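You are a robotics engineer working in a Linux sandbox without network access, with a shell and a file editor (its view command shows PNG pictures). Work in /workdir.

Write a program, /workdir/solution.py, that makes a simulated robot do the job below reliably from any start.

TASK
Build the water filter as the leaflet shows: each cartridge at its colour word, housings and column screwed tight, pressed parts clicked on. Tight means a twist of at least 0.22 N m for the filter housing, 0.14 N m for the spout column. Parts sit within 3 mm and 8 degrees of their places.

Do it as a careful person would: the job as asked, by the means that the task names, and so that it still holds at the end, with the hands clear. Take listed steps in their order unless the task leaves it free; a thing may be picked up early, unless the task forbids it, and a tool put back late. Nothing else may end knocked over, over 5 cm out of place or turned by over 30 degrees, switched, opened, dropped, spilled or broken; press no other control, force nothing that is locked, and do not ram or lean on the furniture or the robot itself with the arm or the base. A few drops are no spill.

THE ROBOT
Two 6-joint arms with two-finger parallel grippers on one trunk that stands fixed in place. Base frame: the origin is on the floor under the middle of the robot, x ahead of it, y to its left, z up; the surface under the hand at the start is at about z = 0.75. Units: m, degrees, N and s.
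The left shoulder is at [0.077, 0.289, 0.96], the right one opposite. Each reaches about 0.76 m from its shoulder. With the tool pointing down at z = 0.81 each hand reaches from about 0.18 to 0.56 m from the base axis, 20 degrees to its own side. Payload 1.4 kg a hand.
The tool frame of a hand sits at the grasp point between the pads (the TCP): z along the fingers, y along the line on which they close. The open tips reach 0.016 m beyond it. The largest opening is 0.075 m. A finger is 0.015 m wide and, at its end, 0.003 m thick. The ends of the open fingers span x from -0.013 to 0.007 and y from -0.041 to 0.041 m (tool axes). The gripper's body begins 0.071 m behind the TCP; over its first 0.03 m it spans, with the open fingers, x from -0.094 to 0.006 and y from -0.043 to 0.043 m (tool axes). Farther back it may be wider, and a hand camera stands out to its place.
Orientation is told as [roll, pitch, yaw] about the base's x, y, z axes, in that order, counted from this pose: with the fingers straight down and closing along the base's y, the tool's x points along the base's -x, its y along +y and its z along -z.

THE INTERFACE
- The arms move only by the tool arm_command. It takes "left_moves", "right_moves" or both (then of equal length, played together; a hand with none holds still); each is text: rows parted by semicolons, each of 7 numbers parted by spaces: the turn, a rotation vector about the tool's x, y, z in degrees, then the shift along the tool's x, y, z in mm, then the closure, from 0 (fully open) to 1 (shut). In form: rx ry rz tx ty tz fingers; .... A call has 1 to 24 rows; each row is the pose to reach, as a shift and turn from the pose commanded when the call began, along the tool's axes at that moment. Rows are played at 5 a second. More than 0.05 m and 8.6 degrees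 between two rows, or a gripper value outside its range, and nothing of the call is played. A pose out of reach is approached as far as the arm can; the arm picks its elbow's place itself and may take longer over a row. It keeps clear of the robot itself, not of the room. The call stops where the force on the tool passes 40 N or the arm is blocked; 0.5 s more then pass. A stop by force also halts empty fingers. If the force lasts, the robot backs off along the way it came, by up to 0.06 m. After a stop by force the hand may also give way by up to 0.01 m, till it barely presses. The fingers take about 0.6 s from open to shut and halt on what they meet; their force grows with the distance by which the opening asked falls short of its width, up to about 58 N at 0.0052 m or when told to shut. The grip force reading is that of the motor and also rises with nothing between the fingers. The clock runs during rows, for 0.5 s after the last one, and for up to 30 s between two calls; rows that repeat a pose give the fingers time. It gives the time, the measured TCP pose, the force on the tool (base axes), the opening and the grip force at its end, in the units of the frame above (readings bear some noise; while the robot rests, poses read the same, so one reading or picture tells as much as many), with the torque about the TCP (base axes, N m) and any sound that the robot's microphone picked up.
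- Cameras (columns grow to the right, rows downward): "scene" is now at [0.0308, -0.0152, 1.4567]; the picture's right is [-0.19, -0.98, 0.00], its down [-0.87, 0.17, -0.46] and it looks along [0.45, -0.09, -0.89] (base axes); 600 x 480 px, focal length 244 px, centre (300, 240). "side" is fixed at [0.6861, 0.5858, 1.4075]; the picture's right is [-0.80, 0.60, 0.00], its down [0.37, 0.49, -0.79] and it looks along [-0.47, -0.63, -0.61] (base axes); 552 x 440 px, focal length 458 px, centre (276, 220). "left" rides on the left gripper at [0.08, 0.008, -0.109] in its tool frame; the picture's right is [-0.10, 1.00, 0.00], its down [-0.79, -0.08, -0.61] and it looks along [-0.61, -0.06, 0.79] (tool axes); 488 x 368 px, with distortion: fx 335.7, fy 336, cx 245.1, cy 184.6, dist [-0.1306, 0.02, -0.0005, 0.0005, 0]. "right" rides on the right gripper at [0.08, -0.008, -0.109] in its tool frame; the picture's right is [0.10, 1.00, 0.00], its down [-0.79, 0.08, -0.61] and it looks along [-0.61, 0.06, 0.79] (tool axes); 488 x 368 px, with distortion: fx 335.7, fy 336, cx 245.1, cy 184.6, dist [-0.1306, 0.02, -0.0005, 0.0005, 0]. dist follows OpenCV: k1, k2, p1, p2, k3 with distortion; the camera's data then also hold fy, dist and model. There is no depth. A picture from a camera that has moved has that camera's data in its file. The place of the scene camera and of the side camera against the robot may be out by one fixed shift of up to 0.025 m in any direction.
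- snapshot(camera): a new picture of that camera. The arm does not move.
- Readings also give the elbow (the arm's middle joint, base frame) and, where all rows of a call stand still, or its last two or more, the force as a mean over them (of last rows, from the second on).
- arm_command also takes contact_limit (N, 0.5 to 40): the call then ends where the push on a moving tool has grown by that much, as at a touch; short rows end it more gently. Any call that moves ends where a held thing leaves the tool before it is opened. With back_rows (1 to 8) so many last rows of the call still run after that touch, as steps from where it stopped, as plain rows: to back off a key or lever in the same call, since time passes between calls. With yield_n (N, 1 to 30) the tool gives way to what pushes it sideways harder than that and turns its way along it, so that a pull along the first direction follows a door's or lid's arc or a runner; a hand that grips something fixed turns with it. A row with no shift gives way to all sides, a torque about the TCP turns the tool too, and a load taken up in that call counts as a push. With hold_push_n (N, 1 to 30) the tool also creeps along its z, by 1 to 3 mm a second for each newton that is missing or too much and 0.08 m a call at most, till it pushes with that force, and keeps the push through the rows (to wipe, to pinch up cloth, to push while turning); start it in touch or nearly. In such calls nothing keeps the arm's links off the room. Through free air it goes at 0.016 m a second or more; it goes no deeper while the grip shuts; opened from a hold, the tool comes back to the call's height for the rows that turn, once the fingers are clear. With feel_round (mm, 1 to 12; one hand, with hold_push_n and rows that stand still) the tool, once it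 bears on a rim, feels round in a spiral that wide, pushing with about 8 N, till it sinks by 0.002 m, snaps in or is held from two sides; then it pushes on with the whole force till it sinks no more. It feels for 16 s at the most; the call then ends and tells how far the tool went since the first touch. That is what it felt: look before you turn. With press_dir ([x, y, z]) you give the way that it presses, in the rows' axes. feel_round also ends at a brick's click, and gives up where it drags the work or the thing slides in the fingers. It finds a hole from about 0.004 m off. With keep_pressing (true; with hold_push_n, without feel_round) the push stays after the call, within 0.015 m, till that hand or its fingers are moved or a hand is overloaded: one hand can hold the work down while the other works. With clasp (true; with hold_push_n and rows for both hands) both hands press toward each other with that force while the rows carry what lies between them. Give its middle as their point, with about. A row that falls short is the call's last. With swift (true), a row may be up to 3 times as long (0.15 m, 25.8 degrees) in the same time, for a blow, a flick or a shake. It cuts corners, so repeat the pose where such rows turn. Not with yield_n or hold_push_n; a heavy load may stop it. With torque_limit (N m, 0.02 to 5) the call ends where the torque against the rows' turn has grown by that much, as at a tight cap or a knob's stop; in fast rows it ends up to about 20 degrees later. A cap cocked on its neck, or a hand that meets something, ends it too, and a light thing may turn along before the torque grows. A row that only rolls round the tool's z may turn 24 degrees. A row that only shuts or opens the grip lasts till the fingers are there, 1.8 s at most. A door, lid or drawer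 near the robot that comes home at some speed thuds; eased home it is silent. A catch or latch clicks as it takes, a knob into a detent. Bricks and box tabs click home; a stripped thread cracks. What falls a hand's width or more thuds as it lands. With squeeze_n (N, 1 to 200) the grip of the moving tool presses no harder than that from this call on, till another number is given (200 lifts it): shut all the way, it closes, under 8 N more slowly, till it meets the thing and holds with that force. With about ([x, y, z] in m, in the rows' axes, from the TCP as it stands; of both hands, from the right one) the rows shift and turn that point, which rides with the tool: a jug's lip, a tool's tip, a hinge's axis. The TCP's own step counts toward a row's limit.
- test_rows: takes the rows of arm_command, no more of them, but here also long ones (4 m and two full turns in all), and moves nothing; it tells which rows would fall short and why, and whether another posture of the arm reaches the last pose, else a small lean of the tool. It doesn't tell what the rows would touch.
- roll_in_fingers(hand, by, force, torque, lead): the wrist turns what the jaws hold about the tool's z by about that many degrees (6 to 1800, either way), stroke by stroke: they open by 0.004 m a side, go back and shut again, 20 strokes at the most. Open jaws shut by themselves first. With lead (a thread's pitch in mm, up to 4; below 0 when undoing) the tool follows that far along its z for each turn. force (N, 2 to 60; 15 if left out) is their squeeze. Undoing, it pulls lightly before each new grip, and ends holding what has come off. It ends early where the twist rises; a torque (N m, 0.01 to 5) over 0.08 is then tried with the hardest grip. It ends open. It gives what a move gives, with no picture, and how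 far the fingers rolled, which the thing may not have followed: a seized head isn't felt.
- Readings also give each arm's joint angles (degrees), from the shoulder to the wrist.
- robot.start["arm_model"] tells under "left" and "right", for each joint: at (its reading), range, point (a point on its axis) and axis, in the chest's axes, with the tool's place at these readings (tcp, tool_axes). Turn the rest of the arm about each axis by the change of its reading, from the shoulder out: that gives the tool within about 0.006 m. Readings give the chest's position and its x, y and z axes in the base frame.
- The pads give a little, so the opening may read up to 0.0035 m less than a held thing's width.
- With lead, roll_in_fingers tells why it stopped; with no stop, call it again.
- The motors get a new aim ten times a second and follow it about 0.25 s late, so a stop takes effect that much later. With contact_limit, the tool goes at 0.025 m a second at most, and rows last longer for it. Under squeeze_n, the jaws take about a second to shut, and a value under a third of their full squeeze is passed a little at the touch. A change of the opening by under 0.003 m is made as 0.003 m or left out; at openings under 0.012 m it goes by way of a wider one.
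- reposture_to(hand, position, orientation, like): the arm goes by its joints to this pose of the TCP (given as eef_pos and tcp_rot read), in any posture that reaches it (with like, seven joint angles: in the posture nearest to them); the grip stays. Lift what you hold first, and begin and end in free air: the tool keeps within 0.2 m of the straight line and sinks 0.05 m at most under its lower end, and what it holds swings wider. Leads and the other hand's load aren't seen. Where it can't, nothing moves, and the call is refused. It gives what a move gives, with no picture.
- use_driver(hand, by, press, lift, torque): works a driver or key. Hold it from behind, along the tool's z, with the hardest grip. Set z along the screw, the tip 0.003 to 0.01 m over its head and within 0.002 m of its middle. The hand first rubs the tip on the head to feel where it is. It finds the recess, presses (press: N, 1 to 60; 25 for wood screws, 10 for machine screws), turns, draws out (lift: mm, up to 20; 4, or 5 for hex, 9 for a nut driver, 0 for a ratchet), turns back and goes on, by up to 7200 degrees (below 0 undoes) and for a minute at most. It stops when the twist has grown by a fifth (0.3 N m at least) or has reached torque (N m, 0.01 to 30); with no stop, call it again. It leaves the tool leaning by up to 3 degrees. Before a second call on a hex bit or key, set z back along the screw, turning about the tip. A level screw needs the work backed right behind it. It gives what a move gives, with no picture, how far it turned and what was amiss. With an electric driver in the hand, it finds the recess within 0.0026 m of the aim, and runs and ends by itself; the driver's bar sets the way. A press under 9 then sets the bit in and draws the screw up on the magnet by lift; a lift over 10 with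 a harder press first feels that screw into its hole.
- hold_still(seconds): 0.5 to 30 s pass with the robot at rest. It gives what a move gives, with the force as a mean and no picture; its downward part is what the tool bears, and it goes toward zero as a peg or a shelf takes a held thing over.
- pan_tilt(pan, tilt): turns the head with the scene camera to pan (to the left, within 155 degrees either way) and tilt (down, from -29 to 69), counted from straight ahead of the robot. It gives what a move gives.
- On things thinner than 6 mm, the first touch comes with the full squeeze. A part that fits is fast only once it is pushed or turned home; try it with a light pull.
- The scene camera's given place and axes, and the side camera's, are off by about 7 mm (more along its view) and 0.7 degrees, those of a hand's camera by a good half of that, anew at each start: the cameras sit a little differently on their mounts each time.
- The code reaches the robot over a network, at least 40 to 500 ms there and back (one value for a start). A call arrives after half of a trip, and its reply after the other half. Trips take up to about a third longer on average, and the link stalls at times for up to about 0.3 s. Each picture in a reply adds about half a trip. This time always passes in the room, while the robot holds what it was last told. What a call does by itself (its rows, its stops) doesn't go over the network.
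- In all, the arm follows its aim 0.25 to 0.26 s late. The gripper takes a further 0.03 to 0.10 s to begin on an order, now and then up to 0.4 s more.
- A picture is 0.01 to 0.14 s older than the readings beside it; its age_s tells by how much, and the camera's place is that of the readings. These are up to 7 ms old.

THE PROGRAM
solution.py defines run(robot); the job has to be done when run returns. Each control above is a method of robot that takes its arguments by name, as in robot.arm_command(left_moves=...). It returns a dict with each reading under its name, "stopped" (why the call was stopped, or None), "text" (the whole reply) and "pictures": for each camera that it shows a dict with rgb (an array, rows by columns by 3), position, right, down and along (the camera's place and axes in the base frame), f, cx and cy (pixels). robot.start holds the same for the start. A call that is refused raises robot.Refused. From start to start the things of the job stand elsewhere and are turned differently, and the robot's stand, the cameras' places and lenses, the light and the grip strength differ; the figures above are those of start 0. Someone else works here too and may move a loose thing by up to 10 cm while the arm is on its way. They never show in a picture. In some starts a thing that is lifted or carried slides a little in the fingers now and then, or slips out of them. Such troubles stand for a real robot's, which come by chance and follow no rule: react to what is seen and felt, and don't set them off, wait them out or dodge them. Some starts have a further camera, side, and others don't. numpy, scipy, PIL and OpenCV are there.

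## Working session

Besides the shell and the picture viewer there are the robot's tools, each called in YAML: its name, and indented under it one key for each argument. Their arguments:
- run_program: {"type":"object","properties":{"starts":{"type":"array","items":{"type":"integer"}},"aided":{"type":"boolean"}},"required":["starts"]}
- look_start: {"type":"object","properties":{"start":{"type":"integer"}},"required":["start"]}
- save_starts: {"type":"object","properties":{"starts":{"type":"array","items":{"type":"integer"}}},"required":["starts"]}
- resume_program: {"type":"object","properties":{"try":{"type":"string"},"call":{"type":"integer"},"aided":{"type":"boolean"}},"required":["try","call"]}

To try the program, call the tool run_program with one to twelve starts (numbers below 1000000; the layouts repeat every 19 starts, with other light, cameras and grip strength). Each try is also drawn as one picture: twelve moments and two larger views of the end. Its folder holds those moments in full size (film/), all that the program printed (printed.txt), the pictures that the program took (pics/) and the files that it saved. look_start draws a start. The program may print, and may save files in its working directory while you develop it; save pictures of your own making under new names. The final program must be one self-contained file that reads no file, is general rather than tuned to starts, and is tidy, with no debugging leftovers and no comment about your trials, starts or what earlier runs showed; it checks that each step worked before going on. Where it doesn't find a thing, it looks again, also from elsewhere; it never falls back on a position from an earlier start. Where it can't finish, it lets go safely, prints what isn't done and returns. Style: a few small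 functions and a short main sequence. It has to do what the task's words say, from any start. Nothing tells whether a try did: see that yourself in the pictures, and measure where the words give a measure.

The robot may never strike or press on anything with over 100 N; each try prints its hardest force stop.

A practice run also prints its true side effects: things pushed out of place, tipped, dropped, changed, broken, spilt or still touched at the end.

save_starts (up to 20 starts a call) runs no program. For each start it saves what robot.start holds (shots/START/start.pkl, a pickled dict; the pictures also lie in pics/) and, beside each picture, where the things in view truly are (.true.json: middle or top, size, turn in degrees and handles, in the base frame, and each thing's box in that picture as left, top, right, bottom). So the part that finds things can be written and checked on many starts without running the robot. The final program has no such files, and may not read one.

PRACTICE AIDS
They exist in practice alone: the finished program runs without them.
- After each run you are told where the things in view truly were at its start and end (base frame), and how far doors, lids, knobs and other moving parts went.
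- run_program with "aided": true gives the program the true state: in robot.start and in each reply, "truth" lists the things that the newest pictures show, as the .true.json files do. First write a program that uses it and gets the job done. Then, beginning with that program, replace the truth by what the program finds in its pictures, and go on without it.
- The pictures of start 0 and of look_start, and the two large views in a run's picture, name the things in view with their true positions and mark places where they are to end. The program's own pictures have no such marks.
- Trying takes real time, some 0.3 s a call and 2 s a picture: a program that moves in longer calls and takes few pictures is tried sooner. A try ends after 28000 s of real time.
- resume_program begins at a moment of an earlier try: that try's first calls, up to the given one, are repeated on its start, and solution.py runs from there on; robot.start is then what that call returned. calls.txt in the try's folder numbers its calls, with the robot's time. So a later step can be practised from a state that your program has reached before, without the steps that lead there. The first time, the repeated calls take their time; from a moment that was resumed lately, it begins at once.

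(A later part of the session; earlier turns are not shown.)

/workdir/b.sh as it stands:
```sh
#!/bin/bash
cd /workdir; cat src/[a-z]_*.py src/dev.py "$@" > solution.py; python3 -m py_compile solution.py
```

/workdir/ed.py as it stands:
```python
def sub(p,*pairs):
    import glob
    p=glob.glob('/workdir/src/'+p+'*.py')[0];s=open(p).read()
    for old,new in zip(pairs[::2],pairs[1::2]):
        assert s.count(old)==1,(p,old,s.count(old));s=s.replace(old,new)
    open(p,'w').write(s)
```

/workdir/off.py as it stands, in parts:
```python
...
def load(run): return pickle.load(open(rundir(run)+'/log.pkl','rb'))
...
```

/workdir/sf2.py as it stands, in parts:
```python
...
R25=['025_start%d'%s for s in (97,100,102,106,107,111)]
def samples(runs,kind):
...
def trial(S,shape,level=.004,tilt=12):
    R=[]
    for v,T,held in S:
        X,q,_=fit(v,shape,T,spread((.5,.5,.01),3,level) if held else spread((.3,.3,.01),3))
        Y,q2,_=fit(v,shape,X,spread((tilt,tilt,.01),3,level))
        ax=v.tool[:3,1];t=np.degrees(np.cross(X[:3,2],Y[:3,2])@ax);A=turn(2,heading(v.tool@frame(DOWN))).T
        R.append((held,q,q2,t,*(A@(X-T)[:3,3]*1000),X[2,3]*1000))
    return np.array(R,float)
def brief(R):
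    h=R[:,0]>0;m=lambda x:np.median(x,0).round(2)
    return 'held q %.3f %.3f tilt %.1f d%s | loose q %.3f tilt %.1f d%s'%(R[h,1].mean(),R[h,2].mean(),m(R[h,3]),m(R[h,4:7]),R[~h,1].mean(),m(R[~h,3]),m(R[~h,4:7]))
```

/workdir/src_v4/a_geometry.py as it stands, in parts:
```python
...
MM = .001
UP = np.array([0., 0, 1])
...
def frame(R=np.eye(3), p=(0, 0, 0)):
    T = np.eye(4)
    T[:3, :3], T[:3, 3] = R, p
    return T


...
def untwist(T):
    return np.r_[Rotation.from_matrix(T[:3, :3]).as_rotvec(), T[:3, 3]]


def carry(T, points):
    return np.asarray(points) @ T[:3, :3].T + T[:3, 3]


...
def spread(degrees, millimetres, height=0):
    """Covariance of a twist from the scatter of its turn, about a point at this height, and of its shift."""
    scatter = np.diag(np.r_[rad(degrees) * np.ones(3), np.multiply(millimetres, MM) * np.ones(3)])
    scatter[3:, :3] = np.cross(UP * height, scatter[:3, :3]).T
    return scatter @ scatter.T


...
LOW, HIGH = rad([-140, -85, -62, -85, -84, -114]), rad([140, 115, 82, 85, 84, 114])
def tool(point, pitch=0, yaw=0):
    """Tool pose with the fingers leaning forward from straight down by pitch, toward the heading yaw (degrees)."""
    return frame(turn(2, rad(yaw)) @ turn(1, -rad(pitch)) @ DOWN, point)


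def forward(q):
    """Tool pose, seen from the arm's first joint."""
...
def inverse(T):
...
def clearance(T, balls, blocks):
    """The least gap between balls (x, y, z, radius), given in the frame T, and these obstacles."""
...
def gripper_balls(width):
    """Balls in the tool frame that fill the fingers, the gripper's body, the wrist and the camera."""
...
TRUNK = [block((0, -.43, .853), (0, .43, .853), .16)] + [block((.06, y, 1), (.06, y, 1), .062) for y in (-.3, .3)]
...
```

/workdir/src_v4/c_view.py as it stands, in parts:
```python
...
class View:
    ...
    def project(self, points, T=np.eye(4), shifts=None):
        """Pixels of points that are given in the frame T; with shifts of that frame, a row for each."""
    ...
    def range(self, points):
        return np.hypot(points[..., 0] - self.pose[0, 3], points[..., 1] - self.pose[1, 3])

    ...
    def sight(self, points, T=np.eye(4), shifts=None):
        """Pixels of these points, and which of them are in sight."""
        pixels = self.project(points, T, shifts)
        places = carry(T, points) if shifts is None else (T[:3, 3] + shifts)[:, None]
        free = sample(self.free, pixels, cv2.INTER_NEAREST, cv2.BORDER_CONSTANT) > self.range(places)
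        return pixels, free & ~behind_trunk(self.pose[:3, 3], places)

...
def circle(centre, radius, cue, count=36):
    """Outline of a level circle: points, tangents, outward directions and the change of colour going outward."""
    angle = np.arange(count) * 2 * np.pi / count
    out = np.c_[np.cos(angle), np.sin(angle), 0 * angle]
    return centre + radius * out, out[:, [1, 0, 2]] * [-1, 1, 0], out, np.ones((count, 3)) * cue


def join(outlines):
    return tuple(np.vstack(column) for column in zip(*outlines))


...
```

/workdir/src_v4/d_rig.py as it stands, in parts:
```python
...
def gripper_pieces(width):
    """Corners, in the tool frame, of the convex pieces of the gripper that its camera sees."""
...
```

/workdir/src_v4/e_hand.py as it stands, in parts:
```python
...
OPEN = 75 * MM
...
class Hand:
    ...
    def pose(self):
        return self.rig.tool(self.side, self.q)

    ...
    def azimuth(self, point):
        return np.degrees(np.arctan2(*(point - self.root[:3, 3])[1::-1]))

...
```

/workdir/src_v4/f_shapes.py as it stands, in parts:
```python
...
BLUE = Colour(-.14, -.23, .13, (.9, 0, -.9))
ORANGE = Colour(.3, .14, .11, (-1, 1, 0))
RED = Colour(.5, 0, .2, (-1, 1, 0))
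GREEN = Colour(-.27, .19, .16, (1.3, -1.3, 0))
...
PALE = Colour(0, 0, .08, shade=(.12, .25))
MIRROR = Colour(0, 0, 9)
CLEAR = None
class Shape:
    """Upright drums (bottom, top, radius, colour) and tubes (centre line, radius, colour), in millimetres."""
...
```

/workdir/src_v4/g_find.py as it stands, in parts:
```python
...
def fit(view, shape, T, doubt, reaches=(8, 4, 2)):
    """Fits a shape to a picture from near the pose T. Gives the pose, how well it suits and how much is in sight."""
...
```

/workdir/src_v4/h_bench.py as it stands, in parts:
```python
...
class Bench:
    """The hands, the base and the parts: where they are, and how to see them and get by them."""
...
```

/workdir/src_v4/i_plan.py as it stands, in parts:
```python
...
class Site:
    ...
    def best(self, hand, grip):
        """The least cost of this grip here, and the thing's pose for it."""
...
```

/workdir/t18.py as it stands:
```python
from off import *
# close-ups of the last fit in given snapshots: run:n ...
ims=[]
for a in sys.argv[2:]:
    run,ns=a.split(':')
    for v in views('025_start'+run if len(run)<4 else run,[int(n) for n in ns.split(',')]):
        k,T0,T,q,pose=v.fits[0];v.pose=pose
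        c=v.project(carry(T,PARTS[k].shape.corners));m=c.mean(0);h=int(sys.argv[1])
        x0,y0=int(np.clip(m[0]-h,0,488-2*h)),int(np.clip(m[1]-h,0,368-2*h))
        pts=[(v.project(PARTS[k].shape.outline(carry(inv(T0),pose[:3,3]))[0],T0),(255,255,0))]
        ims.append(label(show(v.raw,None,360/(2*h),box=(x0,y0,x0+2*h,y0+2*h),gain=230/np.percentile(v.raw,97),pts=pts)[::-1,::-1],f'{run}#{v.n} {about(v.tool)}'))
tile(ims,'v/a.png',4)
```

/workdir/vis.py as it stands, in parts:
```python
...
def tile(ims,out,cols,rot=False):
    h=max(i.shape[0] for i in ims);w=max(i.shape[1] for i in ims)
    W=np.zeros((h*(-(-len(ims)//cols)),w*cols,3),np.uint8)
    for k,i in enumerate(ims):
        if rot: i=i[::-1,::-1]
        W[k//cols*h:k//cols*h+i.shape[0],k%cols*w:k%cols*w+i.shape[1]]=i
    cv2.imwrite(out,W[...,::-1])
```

```bash
cd /workdir && python3 - <<'EOF'
from off import *
seen={}
for l in load('025_start97'):
    if l[0]=='snap':
        for t in l[3]['truth']:
            if t['name'] not in seen: seen[t['name']]=t;print(t)
EOF
grep -h "width" runs/025_start97/dev.txt | grep " of " | tr '\n' ';'; python3 t18.py 150 97:348,414,493 100:306 111:312,376,482,508
```

```text
{'name': 'filter base', 'centre': [0.5, -0.14, 0.776], 'size': [0.25, 0.126, 0.051], 'yaw': -90.0, 'tilt': 0, 'foot_top_z': [0.75, 0.801]}
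{'name': 'housing seal', 'centre': [0.555, -0.345, 0.763], 'size': [0.056, 0.056, 0.004], 'yaw': -90.0, 'tilt': 0, 'foot_top_z': [0.761, 0.765]}
{'name': 'sediment cartridge', 'centre': [0.45, 0.155, 0.808], 'size': [0.038, 0.038, 0.108], 'yaw': -90.0, 'tilt': 0, 'foot_top_z': [0.754, 0.862]}
{'name': 'cartridge cap', 'centre': [0.355, 0.245, 0.761], 'size': [0.024, 0.024, 0.014], 'yaw': -90.0, 'tilt': 0, 'foot_top_z': [0.754, 0.768]}
{'name': 'carbon cartridge', 'centre': [0.45, 0.065, 0.808], 'size': [0.038, 0.038, 0.108], 'yaw': -90.0, 'tilt': 0, 'foot_top_z': [0.754, 0.862]}
{'name': 'mineral cartridge', 'centre': [0.45, 0.245, 0.808], 'size': [0.038, 0.038, 0.108], 'yaw': -90.0, 'tilt': 0, 'foot_top_z': [0.754, 0.862]}
{'name': 'inlet strainer', 'centre': [0.355, -0.335, 0.764], 'size': [0.013, 0.013, 0.02], 'yaw': -90.0, 'tilt': 0, 'foot_top_z': [0.754, 0.774]}
{'name': 'flow limiter', 'centre': [0.45, -0.335, 0.764], 'size': [0.013, 0.013, 0.02], 'yaw': -90.0, 'tilt': 0, 'foot_top_z': [0.754, 0.774]}
{'name': 'filter housing', 'centre': [0.527, 0.238, 0.82], 'size': [0.054, 0.054, 0.133], 'yaw': -117.0, 'tilt': 0, 'foot_top_z': [0.754, 0.887]}
{'name': 'inlet elbow', 'centre': [0.363, -0.4, 0.772], 'size': [0.029, 0.043, 0.037], 'yaw': -90.0, 'tilt': 0, 'foot_top_z': [0.754, 0.791]}
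   width 4.5 of 4.3;   width 4.5 of 4.3;   width 3.2 of 4.3;   width 37.4 of 38.0;   width 37.1 of 38.0;   width 37.1 of 38.0;   width 21.8 of 23.6;   width 21.8 of 23.6;   width 22.1 of 23.6;   width 21.8 of 23.6;   width 53.1 of 53.0;   width 32.6 of 33.6;   width 52.5 of 53.0;   width 11.5 of 12.8;   width 11.5 of 12.4;   width 27.8 of 29.0;   width 29.1 of 30.0;   width 25.0 of 26.0;   width 7.7 of 8.4;
```

View /workdir/v/a.png

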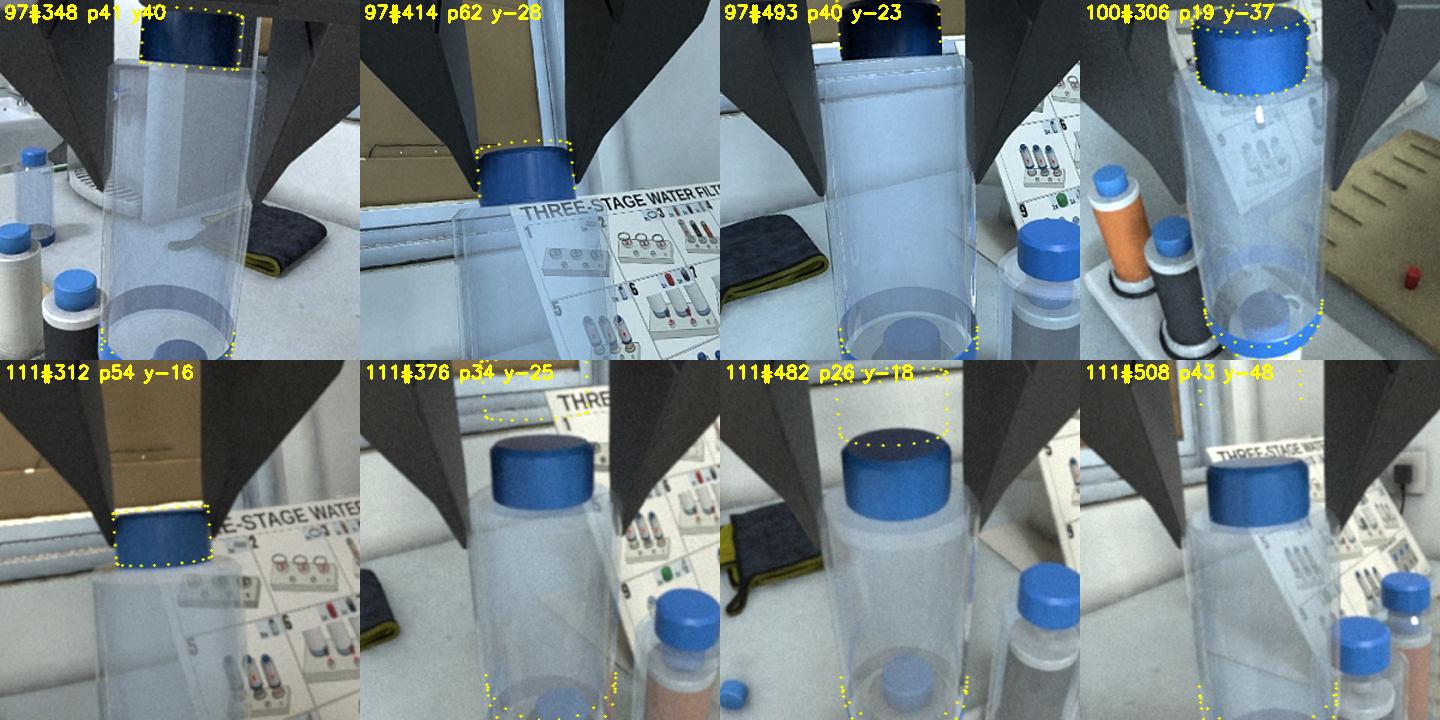

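```bash
cd /workdir && python3 - <<'EOF'
from ed import sub
sub('f_',
'''    """Upright drums (bottom, top, radius, colour) and tubes (centre line, radius, colour), in millimetres."""

    def __init__(self, drums=(), tubes=()):
''','''    """Upright drums (bottom, top, radius, colour) and tubes (centre line, radius, colour), in millimetres.
    The uppermost drum may have a bevel."""

    def __init__(self, drums=(), tubes=(), bevel=0):
        self.bevels = np.r_[np.zeros(len(drums))[1:], bevel * MM]
''',
'''        hits = [(z > low - 1e-5) & (z < high + 1e-5) & (away < radius - MM / 10) for low, high, radius, _ in self.drums]
''','''        hits = [(z > low - 1e-5) & (z < high + 1e-5) & (away < np.minimum(radius, radius - bevel + high - z) - MM / 10)
                for (low, high, radius, _), bevel in zip(self.drums, self.bevels)]
''',
'''        for k, (low, high, radius, colour) in enumerate(self.drums):
''','''        for k, ((low, high, radius, colour), bevel) in enumerate(zip(self.drums, self.bevels)):
''',
'''            points, along, out, cue = circle(UP * high, radius, colour.cue, count)
''','''            points, along, out, cue = circle(UP * high, radius - bevel, colour.cue, count)
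            far = (out @ eye < 0)[:, None]
            points += far * (((eye - points) * (out + UP)).sum(1, keepdims=True) > 0) * (out - UP) * bevel
''',
'''else (points, along, out, cue * (out @ eye < 0)[:, None]))''','''else (points, along, out, cue * far))''')
EOF
cat > t19.py <<'EOF'
from sf2 import *
S=samples(R25,'cap');print(len(S),sum(s[2] for s in S))
for r,h,b in [(12,14,1),(12,14,1.3),(12,13.6,1.3),(12,14,1.6),(11.8,13.6,1.2),(12,14.4,1.3),(12.2,14,1.3)]:
    R=trial(S,Shape([(0,h,r,BLUE)],bevel=b));print(r,h,b,brief(R),'z',np.median(R[(R[:,0]==0)&(R[:,7]<770),7]).round(1))
S=samples(R25,'housing');S=[s for s in S if s[0].run!='111'];print(len(S),sum(s[2] for s in S))
for f,lo,h,r,b in [(10,115,132.5,16.8,0),(10,115,133,17,1.5),(10,115,133,17,2),(10,116,133,17,1.5),(10,117,133,17,1.5),(10,116,133,16.6,1.5),(9,116,133,17,1.5),(11,116,133,17,1.5)]:
    R=trial(S,Shape([(0,f,27,BLUE),(f,lo,26.5,CLEAR),(lo,h,r,BLUE)],bevel=b),.08);print(f,lo,h,r,b,brief(R),'z',np.median(R[(R[:,0]==0)&(R[:,7]<770),7]).round(1))
EOF
time python3 t19.py
```

```text
60 18
12 14 1 held q 0.553 0.603 tilt 0.6 d[ 1.28  0.01 -0.19] | loose q 0.600 tilt -2.0 d[ 1.75 -0.06 -1.14] z 752.5
12 14 1.3 held q 0.574 0.619 tilt -0.3 d[ 1.24  0.09 -0.37] | loose q 0.605 tilt -3.5 d[ 1.14 -0.06 -0.75] z 752.9
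12 13.6 1.3 held q 0.533 0.567 tilt 0.2 d[ 0.38 -0.07  0.33] | loose q 0.606 tilt -5.3 d[ 0.47 -0.05 -0.06] z 753.7
12 14 1.6 held q 0.574 0.620 tilt -1.3 d[ 1.25  0.03 -0.26] | loose q 0.590 tilt -2.9 d[ 0.63 -0.07 -0.3 ] z 753.4
11.8 13.6 1.2 held q 0.556 0.616 tilt 0.2 d[0.28 0.01 1.  ] | loose q 0.612 tilt -4.9 d[-0.57 -0.03  0.88] z 754.6
12 14.4 1.3 held q 0.578 0.621 tilt -0.8 d[ 2.74 -0.02 -1.35] | loose q 0.594 tilt -5.6 d[ 1.74 -0.1  -1.38] z 752.4
12.2 14 1.3 held q 0.551 0.598 tilt 0.1 d[ 1.63  0.   -0.75] | loose q 0.600 tilt -4.6 d[ 2.35 -0.08 -1.76] z 752.0
63 23
10 115 132.5 16.8 0 held q 0.371 0.398 tilt 0.6 d[-0.28 -0.    0.21] | loose q 0.445 tilt 0.9 d[ 0.3  0.  -0.2] z 753.0
10 115 133 17 1.5 held q 0.378 0.421 tilt 0.4 d[ 0.43 -0.01  0.18] | loose q 0.539 tilt 1.0 d[ 0.96  0.03 -0.39] z 752.9
10 115 133 17 2 held q 0.378 0.425 tilt 0.1 d[0.44 0.07 0.18] | loose q 0.594 tilt 0.0 d[ 0.75  0.01 -0.  ] z 753.2
10 116 133 17 1.5 held q 0.374 0.413 tilt 0.7 d[-0.16  0.02 -0.48] | loose q 0.468 tilt 1.2 d[ 0.12 -0.05  0.02] z 752.9
10 117 133 17 1.5 held q 0.345 0.386 tilt 0.7 d[-0.27  0.03 -0.37] | loose q 0.412 tilt 0.8 d[-0.13 -0.04  0.01] z 752.9
10 116 133 16.6 1.5 held q 0.393 0.416 tilt 0.2 d[-0.27  0.02 -0.49] | loose q 0.515 tilt 1.0 d[-1.27 -0.03  0.89] z 753.5
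9 116 133 17 1.5 held q 0.368 0.403 tilt 0.7 d[-0.1   0.03 -0.48] | loose q 0.471 tilt 1.1 d[ 0.01 -0.06  0.05] z 752.9
11 116 133 17 1.5 held q 0.381 0.422 tilt 0.9 d[-0.16  0.01 -0.57] | loose q 0.473 tilt 1.1 d[-0.01 -0.06  0.02] z 752.8
real	0m27.431s
user	0m26.354s
sys	0m1.182s
```

```bash
cd /workdir && cat > t20.py <<'EOF'
from sf2 import *
def opt(kind,make,p,steps,level,runs=R25,rounds=3):
    S=samples(runs,kind);S=[s for s in S if not(s[0].run=='111' and kind=='housing' and s[2])]
    rng=np.random.default_rng(0);S=[S[i] for i in rng.permutation(len(S))[:40]]
    def f(p):
        sh=make(*p);R=[]
        for v,T,held in S:
            X,q,_=fit(v,sh,T,spread((1,1,.01),3,level) if held else spread((.3,.3,1 if sh.keyed else .01),3));R.append((held,q,X[2,3]*1000))
        R=np.array(R,float);h=R[:,0]>0;z=R[(~h)&(R[:,2]<765),2];z=np.median(z) if len(z) else 753.7
        return (R[h,1].mean()+R[~h,1].mean())/2-.02*abs(z-753.7),R[h,1].mean(),R[~h,1].mean(),z
    p=np.array(p,float);best=f(p);print(kind,len(S),p,np.round(best,3),flush=True)
    for r in range(rounds):
        for i in range(len(p)):
            for s in(1,-1):
                while True:
                    c=p.copy();c[i]+=s*steps[i]/(1+(r>0));x=f(c)
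                    if x[0]>best[0]+.002: p,best=c,x
                    else: break
    print('  ->',p,np.round(best,3),flush=True)
K=sys.argv[1:]
if 'cap' in K: opt('cap',lambda r,h,b:Shape([(0,h,r,BLUE)],bevel=b),(12,14,1.4),(.2,.4,.4),.004)
if 'housing' in K: opt('housing',lambda f,lo,h,r,b,R:Shape([(0,f,R,BLUE),(f,lo,26.5,CLEAR),(lo,h,r,BLUE)],bevel=b),(10,115,133,16.8,2,27),(.8,.8,.6,.3,.5,.3),.08)
if 'knob' in K: opt('knob',lambda r,h,b:Shape([(0,h,r,GREEN)],bevel=b),(13,18.5,2),(.2,.4,.4),.006,R25+['022_start4'])
if 'limiter' in K: opt('limiter',lambda r,h,b:Shape([(0,h,r,RED)],bevel=b),(6.3,19.5,.4),(.2,.4,.4),.01,R25+['022_start4'])
if 'strainer' in K: opt('strainer',lambda r,h,b:Shape([(0,h,r,PALE)],bevel=b),(6.3,19.5,.4),(.2,.4,.4),.01,R25+['022_start4'])
if 'cart' in K: opt('orange cartridge',lambda r,a,R,b,n,h,bv:Shape([(0,a,r,ORANGE),(a,b,R,PALE),(b,h,n,PALE)],bevel=bv),(19,94,19,100,5.7,108,0.4),(.3,.6,.3,.6,.3,.6,.4),.06)
if 'column' in K: opt('column',lambda r,a,R,b,n,h,bv:Shape([(0,a,r,MIRROR),(a,b,R,PALE),(b,h,n,PALE)],bevel=bv),(15,55,9.5,60,5.5,73,0.4),(.3,.6,.3,.6,.3,.6,.4),.04,R25+['022_start4'])
EOF
(python3 t20.py cap knob limiter strainer column > v/o1.txt 2>&1 &) ; time python3 t20.py housing cart; sleep 5; cat v/o1.txt
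```

```text
housing 40 [ 10.  115.  133.   16.8   2.   27. ] [  0.49   0.41   0.57 753.89]
  -> [ 13.2 115.4 133.   16.8   2.   27.6] [  0.56   0.51   0.62 753.69]
orange cartridge 33 [ 19.   94.   19.  100.    5.7 108.    0.4] [  0.46   0.51   0.42 754.15]
  -> [ 19.   94.   19.  100.    6.  108.    0.4] [  0.47   0.52   0.43 754.09]
cap 40 [12.  14.   1.4] [  0.58   0.58   0.6  753.17]
  -> [11.8 14.   1.2] [  0.6    0.59   0.61 753.85]
knob 28 [13.  18.5  2. ] [  0.29   0.25   0.4  755.27]
  -> [13.2 18.9  2.2] [  0.33   0.28   0.4  753.9 ]
limiter 13 [ 6.3 19.5  0.4] [  0.34   0.33   0.38 753.25]
  -> [ 6.2 18.5 -0.4] [  0.44   0.44   0.44 753.79]
strainer 13 [ 6.3 19.5  0.4] [  0.59   0.68   0.52 754.06]
  -> [ 6.5 19.1  0.4] [  0.62   0.69   0.56 753.45]
column 29 [15.  55.   9.5 60.   5.5 73.   0.4] [  0.37   0.34   0.42 752.84]
real	0m51.574s
user	0m50.604s
sys	0m0.775s
```

```bash
cd /workdir && cat v/o1.txt | tail -2; python3 - <<'EOF'
from ed import sub
sub('f_',"Shape([(0, 10, 27, BLUE), (10, 115, 26.5, CLEAR), (115, 132.5, 16.8, BLUE)])","Shape([(0, 13, 27.3, BLUE), (13, 115.4, 26.5, CLEAR), (115.4, 133, 16.8, BLUE)], bevel=2)",
"Shape([(0, 13.2, 11.8, BLUE)])","Shape([(0, 14, 11.8, BLUE)], bevel=1.2)",
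"Shape([(0, 16.5, 13, GREEN), (16.5, 18.5, 11, GREEN)])","Shape([(0, 18.9, 13.2, GREEN)], bevel=2.2)",
"(100, 108, 5.7, PALE)","(100, 108, 5.9, PALE)","Shape([(0, 19.2, 6.4, PALE)])","Shape([(0, 19.1, 6.5, PALE)], bevel=.4)")
EOF
grep -h "fit knob\|fit limiter" runs/025_start97/dev.txt runs/025_start100/dev.txt | cut -c1-100 | head -50
```

```text
column 29 [15.  55.   9.5 60.   5.5 73.   0.4] [  0.37   0.34   0.42 752.84]
  -> [14.7 54.4  9.5 60.   5.2 72.4  0.4] [  0.41   0.4    0.43 753.7 ]
    #577 fit limiter  q 0.59 seen 1.00 [ 0. -0. -0.] [ 4.1 -0.7 -0.8] z 752.9
    #580 fit limiter  q 0.35 seen 1.00 [ 0.   0.1 -0. ] [-2.8 -0.1  0.7] z 754.4
    #585 fit limiter held q 0.34 seen 0.63 [ 0.1  0.3 -0. ] [-0.1  0.1  0.8] z 801.0
    #585 fit limiter held q 0.39 seen 0.63 [-0.4 -3.3 -0. ] [1.6 0.2 0.3] z 800.5
    #594 fit limiter  q 0.64 seen 1.00 [-0.1  0.3 -0. ] [-0.1  0.4  0.2] z 780.2
    #695 fit knob  q 0.52 seen 1.00 [0. 0. 0.] [-0.   0.4  0.9] z 754.6
    #698 fit knob  q 0.33 seen 1.00 [-0.  0.  0.] [-0.4  1.1  1.5] z 755.2
    #702 fit knob held q 0.29 seen 0.67 [0.1 0.4 0. ] [-1.1  0.   0.9] z 799.5
    #702 fit knob held q 0.30 seen 0.64 [-0.   0.7  0.8] [-1.1 -0.   0.8] z 799.4
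    #714 fit knob  q 0.62 seen 1.00 [-0.2  0.   0. ] [-0.2 -0.   0.7] z 780.7
    #635 fit limiter  q 0.37 seen 1.00 [0. 0. 0.] [ 0.9 -0.8 -0. ] z 753.7
    #638 fit limiter  q 0.16 seen 1.00 [-0.  0. -0.] [ 0.2 -0.1  0.8] z 754.5
    #643 fit limiter held q 0.39 seen 0.63 [ 0.1 -0.5 -0. ] [-0.2  0.1 -0.4] z 800.8
    #643 fit limiter held q 0.41 seen 0.63 [ 1.3 -5.4 -0.2] [-1.  -1.6  0.8] z 802.0
    #655 fit limiter  q 0.58 seen 1.00 [-0.3 -0.1 -0. ] [0.  0.  0.1] z 780.1
    #857 fit knob  q 0.24 seen 1.00 [ 0.  -0.1  0. ] [-4.1  1.4  1.8] z 755.5
    #860 fit knob  q 0.22 seen 1.00 [0. 0. 0.] [0.2 0.4 2.5] z 756.2
    #864 fit knob held q 0.18 seen 0.69 [ 0.1 -0.4 -0. ] [-1.8  0.7  1.4] z 806.9
    #864 fit knob held q 0.29 seen 0.78 [ 3.  -7.8  2.7] [ 2.2 -1.9  0.2] z 805.8
    #866 fit knob held q 0.25 seen 0.72 [-0.  -0.1 -0. ] [-1.9  1.7  2.8] z 805.6
    #866 fit knob held q 0.36 seen 0.73 [ 2.  -0.8  1.2] [ 0.7  0.1 -0.7] z 802.1
    #891 fit knob  q 0.29 seen 1.00 [-0.  -0.6  0.5] [0.2 0.  1.2] z 781.2
```

```bash
cd /workdir && python3 t18.py 36 97:698,702,580,585 100:860,864,638,643
```

```text
(no output)
```

View /workdir/v/a.png

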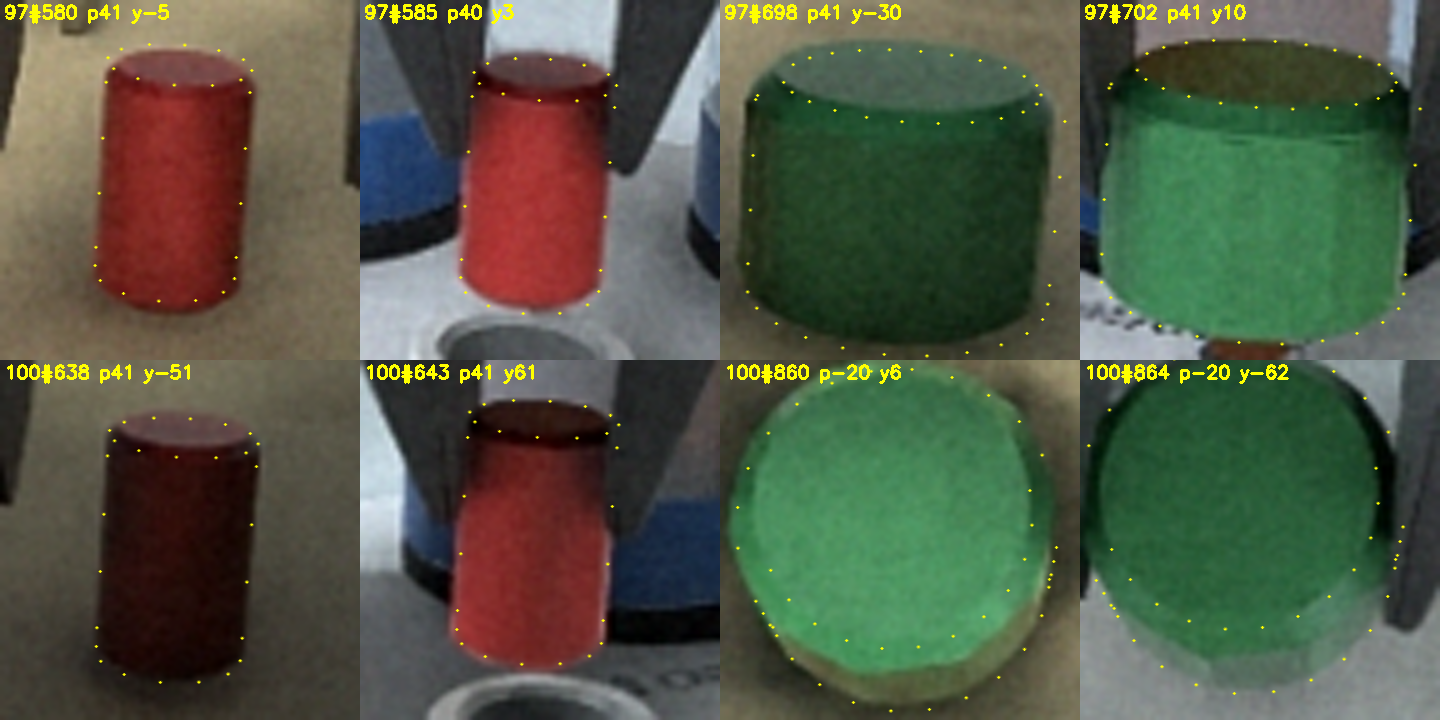

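```bash
cd /workdir && python3 - <<'EOF'
from ed import sub
sub('f_',"else (points, along, out, cue * far))","else (points, along, out, cue * far * steep(eye, high)))",
'''            patches.append((np.vstack(wall + [circle(UP * (high + MM / 50), radius * .65, 0, 6)[0]]), colour))
''','''            top = [circle(UP * (high + MM / 50), radius * .65, 0, 6)[0]] * int(steep(eye, high) or not wall)
            patches.append((np.vstack(wall + top), colour))
''',
'''def arc(''','''def steep(eye, height):
    """Whether a glossy level face at this height shows the eye its own colour rather than its surroundings."""
    return eye[2] - height > .55 * norm(eye[:2])


def arc(''',"Shape([(0, 19.2, 6.2, RED)])","Shape([(0, 19.4, 6.3, RED)], bevel=.8)")
sub('g_','''        pixels, seen = view.sight(points, T, shifts)
        scores.append''','''        pixels, seen = view.sight(points, T, shifts)
        seen &= (carry(T, points) - view.tool[:3, 3]) @ view.tool[:3, 2] + (shifts @ view.tool[:3, 2])[:, None] > -20 * MM
        scores.append''',
'''how well the worst of the shape's colours suits the picture."""''','''how well the worst of the shape's colours suits the picture, outside the hand's shadow."""''')
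sub('e_',"view.gripper, view.hand, view.q = view.project(gripper_pieces(self.width), self.pose()), self, self.q",
"view.hand, view.q, view.tool = self, self.q, self.pose()\n        view.gripper = view.project(gripper_pieces(self.width), view.tool)")
EOF
sed -i 's/(6.3,19.5,.4),(.2,.4,.4),.01,R25+\[.022_start4.\])$/(6.4,19.4,.8),(.2,.4,.4),.01,R25+["022_start4"])/; s/(13,18.5,2),/(13.2,18.9,2.2),/; s/(12,14,1.4),/(11.8,14,1.2),/; s/(10,115,133,16.8,2,27),/(13,115.4,133,16.8,2,27.3),/' t20.py
(python3 t20.py cap knob limiter strainer > v/o1.txt 2>&1 &) ; time python3 t20.py housing cart; cat v/o1.txt
```

```text
housing 40 [ 13.  115.4 133.   16.8   2.   27.3] [  0.53   0.47   0.6  754.14]
  -> [ 13.4 115.4 133.   16.8   2.   27.6] [  0.55   0.49   0.61 753.73]
orange cartridge 33 [ 19.   94.   19.  100.    5.7 108.    0.4] [  0.43   0.47   0.41 754.15]
  -> [ 19.3  94.   19.6 100.    6.  108.6   0.4] [  0.46   0.49   0.44 753.67]
cap 40 [11.8 14.   1.2] [  0.62   0.64   0.61 753.85]
  -> [11.8 14.   1.2] [  0.62   0.64   0.61 753.85]
knob 28 [13.2 18.9  2.2] [  0.5    0.43   0.57 753.9 ]
  -> [13.2 18.9  2.2] [  0.5    0.43   0.57 753.9 ]
limiter 13 [ 6.4 19.4  0.8] [  0.56   0.62   0.52 753.26]
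  -> [ 6.2 19.4  0.8] [  0.58   0.62   0.53 753.73]
strainer 13 [ 6.4 19.4  0.8] [  0.55   0.65   0.47 754.25]
  -> [ 6.6 19.4  0. ] [  0.6    0.68   0.55 752.92]
real	0m54.630s
user	0m53.704s
sys	0m0.711s
```

```bash
cd /workdir && python3 - <<'EOF'
from ed import sub
sub('f_',"Shape([(0, 19.4, 6.3, RED)], bevel=.8)","Shape([(0, 19.4, 6.2, RED)], bevel=.8)","Shape([(0, 19.1, 6.5, PALE)], bevel=.4)","Shape([(0, 19.3, 6.5, PALE)], bevel=.2)",
"[(0, 94, 19, colour), (94, 100, 19, PALE), (100, 108, 5.9, PALE)]","[(0, 94, 19.1, colour), (94, 100, 19.3, PALE), (100, 108.3, 6, PALE)], bevel=.4",
"(0, 13, 27.3, BLUE), (13, 115.4","(0, 13.2, 27.4, BLUE), (13.2, 115.4",
"[(0, 55, 15, MIRROR), (55, 60, 9.5, PALE), (60, 73, 5.5, PALE)]","[(0, 54.6, 14.8, MIRROR), (54.6, 60, 9.5, PALE), (60, 72.8, 5.3, PALE)], bevel=.4")
sub('g_',".sum(1) + .3) / (seen.sum(1) + .5))",".sum(1) + .4) / (seen.sum(1) + .5))")
EOF
grep -n "meet\|short\|reach" runs/025_start106/dev.txt | cut -c1-260 | head -12
cat > x2.py <<'EOF'

def run(robot):
    b=Bench(robot);rng=np.random.default_rng(int(abs(robot.start['left_eef_pos'][0])*1e4));out=[];t0=time.time()
    while len(out)<500:
        h=b.hands[len(out)%2];p=np.array([rng.uniform(.14,.33),rng.uniform(-.08,.42)*h.outward,rng.uniform(.765,.93)])
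        pitch,sw=rng.uniform(-25,50),rng.uniform(-95,95)
        yaw=h.azimuth(p)+sw
        way=[UP,np.array([1.,0,0])][rng.integers(2)]
        poses=[tool(p+way*d,pitch,yaw) for d in np.linspace(.092,0,24)]
        Q=np.array([inverse(inv(h.root)@T) for T in poses])
        if not np.all((Q>LOW)&(Q<HIGH)): continue
        c=[clearance(T,gripper_balls(OPEN),TRUNK) for T in poses]
        if c[0]<.025 or c[-1]>.005: continue
        w=rng.choice([.075,.04,.015]);back=inv(h.root@forward(h.read));rows=[]
        for T in poses:
            x=untwist(back@T);rows.append(' '.join(f'{v:.3f}' for v in (*np.degrees(x[:3]),*x[3:]/MM,1-w/OPEN)))
        try: r=robot.test_rows(**{h.side+'_moves':'; '.join(rows)})
        except robot.Refused as e: r={'text':'REFUSED '+str(e)}
        out.append((h.side,poses,w,r['text']))
        if len(out)<4: print(np.round(np.array(c)*1000),r['text'][:900])
    pickle.dump(out,open('trunk.pkl','wb'))
EOF
./b.sh x2.py
```

```text
123:   #195 410s   {'left hand out of reach, approached as far as the arm can': "row 1 (row 1: the arm would meet the robot's body; short by 0.005 m and 0.0 degrees)"}
124:   #196 411s   {'left hand out of reach, approached as far as the arm can': "row 1 (row 1: the arm would meet the robot's body; short by 0.006 m and 1.0 degrees)"}
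126:   #198 412s   {'left hand out of reach, approached as far as the arm can': "row 1 (row 1: the arm would meet the robot's body; short by 0.008 m and 1.0 degrees)"}
150:   #251 503s   {'left hand out of reach, approached as far as the arm can': "row 9 (row 9: the arm would meet the robot's body; short by 0.018 m and 1.0 degrees)"}
153:   #255 514s   {'left hand out of reach, approached as far as the arm can': "row 21 (row 21: the arm would meet the robot's body; short by 0.022 m and 1.0 degrees)"}
154:   #256 515s   {'left hand out of reach, approached as far as the arm can': "row 1 (row 1: the arm would meet the robot's body; short by 0.006 m and 0.0 degrees)"}
155:   #257 516s   {'left hand out of reach, approached as far as the arm can': "row 1 (row 1: the arm would meet the robot's body; short by 0.007 m and 1.0 degrees)"}
156:   #258 516s   {'left hand out of reach, approached as far as the arm can': "row 1 (row 1: the arm would meet the robot's body; short by 0.026 m and 0.0 degrees)"}
162:   #268 528s   {'left hand out of reach, approached as far as the arm can': "row 2 (row 2: the arm would meet the robot's body; short by 0.018 m and 1.0 degrees)"}
165:   #272 539s   {'left hand out of reach, approached as far as the arm can': "row 21 (row 21: the arm would meet the robot's body; short by 0.02 m and 1.0 degrees)"}
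166:   #273 540s   {'left hand out of reach, approached as far as the arm can': "row 1 (row 1: the arm would meet the robot's body; short by 0.008 m and 0.0 degrees)"}
167:   #274 540s   {'left hand out of reach, approached as far as the arm can': "row 1 (row 1: the arm would meet the robot's body; short by 0.006 m and 1.0 degrees)"}
```

run_program:
  starts: [106]
  aided: true

```text
start 106: the program ran to its end; ended at 96 s after 500 calls; force stops 0; side effects: none; picture: runs/026_start106/film.png
truly, at the start (base frame, m): filter base middle [0.35, -0.04, 0.776], turned -90.0 degrees; housing seal middle [0.425, -0.246, 0.764], turned -168.0 degrees; sediment cartridge middle [0.268, 0.252, 0.808], turned -91.0 degrees; cartridge cap middle [0.175, 0.344, 0.761], turned -91.0 degrees; housing seal middle [0.405, -0.335, 0.763], turned -90.0 degrees; carbon cartridge middle [0.266, 0.162, 0.808], turned -91.0 degrees; cartridge cap middle [0.173, 0.255, 0.761], turned -91.0 degrees; housing seal middle [0.438, -0.418, 0.764], turned 46.0 degrees; mineral cartridge middle [0.27, 0.342, 0.808], turned -91.0 degrees; cartridge cap middle [0.171, 0.165, 0.761], turned -91.0 degrees; inlet strainer middle [0.205, -0.235, 0.764], turned -90.0 degrees; flow limiter middle [0.3, -0.235, 0.764], turned -90.0 degrees; filter housing middle [0.487, 0.331, 0.816], turned -117.0 degrees; filter housing middle [0.368, 0.25, 0.82], turned -91.0 degrees; filter housing middle [0.366, 0.16, 0.82], turned -91.0 degrees; inlet elbow middle [0.213, -0.3, 0.772], turned -90.0 degrees
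truly, at the end (base frame, m): filter base middle [0.35, -0.04, 0.776], turned -90.0 degrees; housing seal middle [0.425, -0.246, 0.764], turned -168.0 degrees; sediment cartridge middle [0.268, 0.252, 0.808], turned -91.0 degrees; cartridge cap middle [0.175, 0.344, 0.761], turned -91.0 degrees; housing seal middle [0.405, -0.335, 0.763], turned -90.0 degrees; carbon cartridge middle [0.266, 0.162, 0.808], turned -91.0 degrees; cartridge cap middle [0.173, 0.255, 0.761], turned -91.0 degrees; housing seal middle [0.438, -0.418, 0.764], turned 46.0 degrees; mineral cartridge middle [0.27, 0.342, 0.808], turned -91.0 degrees; cartridge cap middle [0.171, 0.165, 0.761], turned -91.0 degrees; inlet strainer middle [0.205, -0.235, 0.764], turned -90.0 degrees; flow limiter middle [0.3, -0.235, 0.764], turned -90.0 degrees; filter housing middle [0.487, 0.331, 0.816], turned -117.0 degrees; filter housing middle [0.368, 0.25, 0.82], turned -91.0 degrees; filter housing middle [0.366, 0.16, 0.82], turned -91.0 degrees; inlet elbow middle [0.213, -0.3, 0.772], turned -90.0 degrees
[87. 83. 79. 75. 71. 67. 63. 59. 55. 51. 47. 44. 40. 36. 32. 28. 24. 20. 16. 12.  8.  4. -0. -4.] right hand would fall short: row 22, 23, 24 (row 22: the arm would meet the robot's body; short by 0.004 m and 0.0 degrees; no clear posture reaches the last pose from here)
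[ 57.  53.  49.  45.  41.  38.  34.  30.  27.  23.  19.  15.  11.   8.   4.   1.  -1.  -5.  -9. -11. -13. -17. -20. -24.] left hand would fall short: row 15, 16, 17, 18, 19, 20, 21, 22, 23, 24 (row 15: the arm would meet the robot's body; short by 0.006 m and 0.0 degrees; no clear posture reaches the last pose from here)
[ 32.  28.  24.  20.  16.  12.   8.   4.  -0.  -4.  -8. -11. -13. -17. -20. -21. -25. -29. -30. -34. -38. -42. -46. -49.] right hand would fall short: row 1, 2, 3, 4, 5, 6, 7, 8, 9, 10, 11, 12, 13, 14, 15, 16, 17, 18, 19, 20, 21, 22, 23, 24 (row 1: the arm would meet the other arm; short by 0.194 m and 33.0 degrees; no clear posture reaches the last pose from here)
```

```bash
cd /workdir && cat > t21.py <<'EOF'
from off import *
import re,collections
D=pickle.load(open('runs/026_start106/trunk.pkl','rb'));B=[];why=collections.Counter()
for side,poses,w,t in D:
    m=re.search(r'\(row (\d+): ([^;]*); short by ([\d.]+)',t)
    why[m and m[2]]+=1
    if m and 'body' in m[2] and int(m[1])>1: k=int(m[1])-1;B.append((side,frame(poses[k][:3,:3],(poses[k][:3,3]+poses[k-1][:3,3])/2),w,1))
    elif not m and 'REF' not in t: B.append((side,poses[-1],w,0))
print(why)
pickle.dump(B,open('trunkB.pkl','wb'))
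G=gripper_balls(OPEN);rows=collections.defaultdict(list)
for side,T,w,hit in B:
    G=gripper_balls(w);c=np.array([[clearance(T,g[None],[b]) for b in TRUNK] for g in G]);i,j=np.unravel_index(c.argmin(),c.shape)
    p=carry(T,G[i,:3]);part='cam' if G[i,0]>.07 else 'stalk' if G[i,0]>.015 else 'wrist' if G[i,3]>.03 else 'body' if G[i,3]>.012 else 'finger'
    where='cyl' if j else 'top' if p[0]<.16 else 'front' if p[2]<.853 else 'edge'
    rows[part,where,hit].append(c.min()*1000)
for k in sorted(rows): print(k,len(rows[k]),np.percentile(rows[k],[0,10,50,90,100]).round(0))
EOF
python3 t21.py
```

```text
Counter({"the arm would meet the robot's body": 388, 'the arm would meet the other arm': 56, None: 56})
('body', 'cyl', 0) 3 [-19. -18. -15.  -9.  -8.]
('body', 'cyl', 1) 13 [-29. -17.  -5.  12.  17.]
('body', 'edge', 1) 27 [ 8. 17. 20. 31. 35.]
('body', 'front', 1) 9 [ 8.  9. 17. 20. 22.]
('cam', 'cyl', 0) 28 [-23. -19.  -7.   2.   5.]
('cam', 'cyl', 1) 43 [-29. -23.  -5.  15.  21.]
('cam', 'edge', 0) 3 [-3. -2.  1.  2.  2.]
('cam', 'edge', 1) 24 [-11.  -8.  -4.  18.  32.]
('cam', 'front', 0) 6 [-13. -10.  -3.   3.   5.]
('cam', 'front', 1) 20 [-16. -13.  -8.  -1.   0.]
('cam', 'top', 0) 10 [-13.  -4.   2.   4.   5.]
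('cam', 'top', 1) 29 [-30. -18.  -3.   3.  19.]
('finger', 'cyl', 1) 9 [-6.  0.  6. 14. 25.]
('finger', 'edge', 0) 1 [2. 2. 2. 2. 2.]
('finger', 'edge', 1) 129 [ 1.  4. 15. 26. 36.]
('finger', 'front', 0) 5 [-0.  1.  3.  9. 13.]
('finger', 'front', 1) 36 [-1.  1.  6. 18. 30.]
('finger', 'top', 1) 49 [-5.  2.  4.  6.  8.]
```

```bash
cd /workdir && cat > t22.py <<'EOF'
from off import *
from scipy.optimize import least_squares
B=pickle.load(open('trunkB.pkl','rb'))
Ts=np.array([b[1] for b in B]);W=np.array([b[2] for b in B])*1000;hit=np.array([b[3] for b in B])>0;sg=np.array([1 if b[0]=='left' else -1 for b in B])
R,P=Ts[:,:3,:3],Ts[:,:3,3]*1000
def gaps(x):
    x0,z0,cx,cy,cr,cz=x[:6];S=x[6:].reshape(-1,5);out=[]
    for sx,sy,sz,r,kw in S:
        for s in(1,-1):
            loc=np.c_[np.full(len(W),sx),s*(sy+kw*W/2),np.full(len(W),sz)];p=P+np.einsum('nij,nj->ni',R,loc)
            def d(a,b): return np.where((a>0)&(b>0),np.hypot(a,b),np.maximum(a,b))
            out+=[d(p[:,0]-x0,p[:,2]-z0)-r,d(np.hypot(p[:,0]-cx,abs(p[:,1])-cy)-cr,p[:,2]-cz)-r]
    return np.array(out)
def res(x,k=1.):
    g=gaps(x);m=g.min(0);m=m-k*np.log(np.exp(-(g-m)/k).sum(0));return np.r_[np.where(hit,m,np.minimum(m,0)),(x-X0)*PR]
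rng=np.random.default_rng(0);best=None
for K in (3,4,5,6):
  best=None
  for it in range(25):
    S=np.array([(90,0,-121,25,0),(0,3,10,12,1),(0,10,-50,20,1),(-40,20,-90,40,0),(-44,0,-160,45,0),(-30,0,-20,30,0)],float)[:K];S[:,:4]+=rng.normal(0,12,(K,4));S[:,3]=abs(S[:,3])
    X0=np.r_[163,845,60,300,62,1000,S.ravel()];PR=np.r_[.5,.3,.3,.3,.1,.02,np.tile([.01,.01,.01,.01,1],K)]
    r=least_squares(res,X0,loss='soft_l1',f_scale=2,max_nfev=60)
    if best is None or r.cost<best.cost: best=r
  e=res(best.x)[:len(W)];print(K,'cost %.0f'%best.cost,np.percentile(e,[0,2,10,50,90,98,100]).round(1),best.x[:6].round(1));print(best.x[6:].reshape(-1,5).round(1))
EOF
time python3 t22.py
```

```text
3 cost 1942 [-26.2 -12.4  -4.4   0.    4.9  12.7  21.2] [ 158.1  855.7   47.3  293.7   65.1 1014. ]
[[  93.4   -0.  -122.4   10.     0. ]
 [  -2.7   34.2    1.8   16.6    0. ]
 [ -31.    13.9  -66.9   59.5    0.1]]
4 cost 1519 [-26.7  -8.7  -4.1   0.    4.7   9.5  18.6] [ 158.2  856.3   52.1  296.3   63.1 1014. ]
[[  93.     0.2 -121.8    9.6   -0. ]
 [  -2.3   35.     2.4   15.4    0. ]
 [ -20.3   26.7  -50.2   42.4    0. ]
 [ -63.7  -29.7  -75.2   40.9   -0.2]]
5 cost 1537 [-26.9  -9.3  -3.6   0.    4.9   9.2  18.4] [ 155.5  856.5   50.6  295.7   62.2 1014.9]
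[[  93.2    0.5 -123.9   11.    -0. ]
 [  -4.8   32.8   -4.6   22.2    0.1]
 [  -0.9   52.3  -51.5   17.     0. ]
 [ -58.4   24.7  -70.6   50.3    0.1]
 [ -61.6   -6.8 -174.2   32.3    0. ]]
6 cost 1232 [-26.8  -7.7  -2.9   0.    3.6   9.2  18.5] [ 157.8  857.3   54.6  295.6   60.7 1015.2]
[[  92.1    0.2 -122.9   10.1   -0. ]
 [  -1.7   36.6    2.5   14.3   -0. ]
 [ -92.6   61.4  -57.3    4.7   -0. ]
 [  -0.4   52.8  -52.3   13.9    0.1]
 [ -55.4  -16.1 -177.7   19.    -0. ]
 [ -19.5  -27.3  -38.1   36.3    0. ]]
real	1m46.495s
user	3m31.144s
sys	0m0.064s
```

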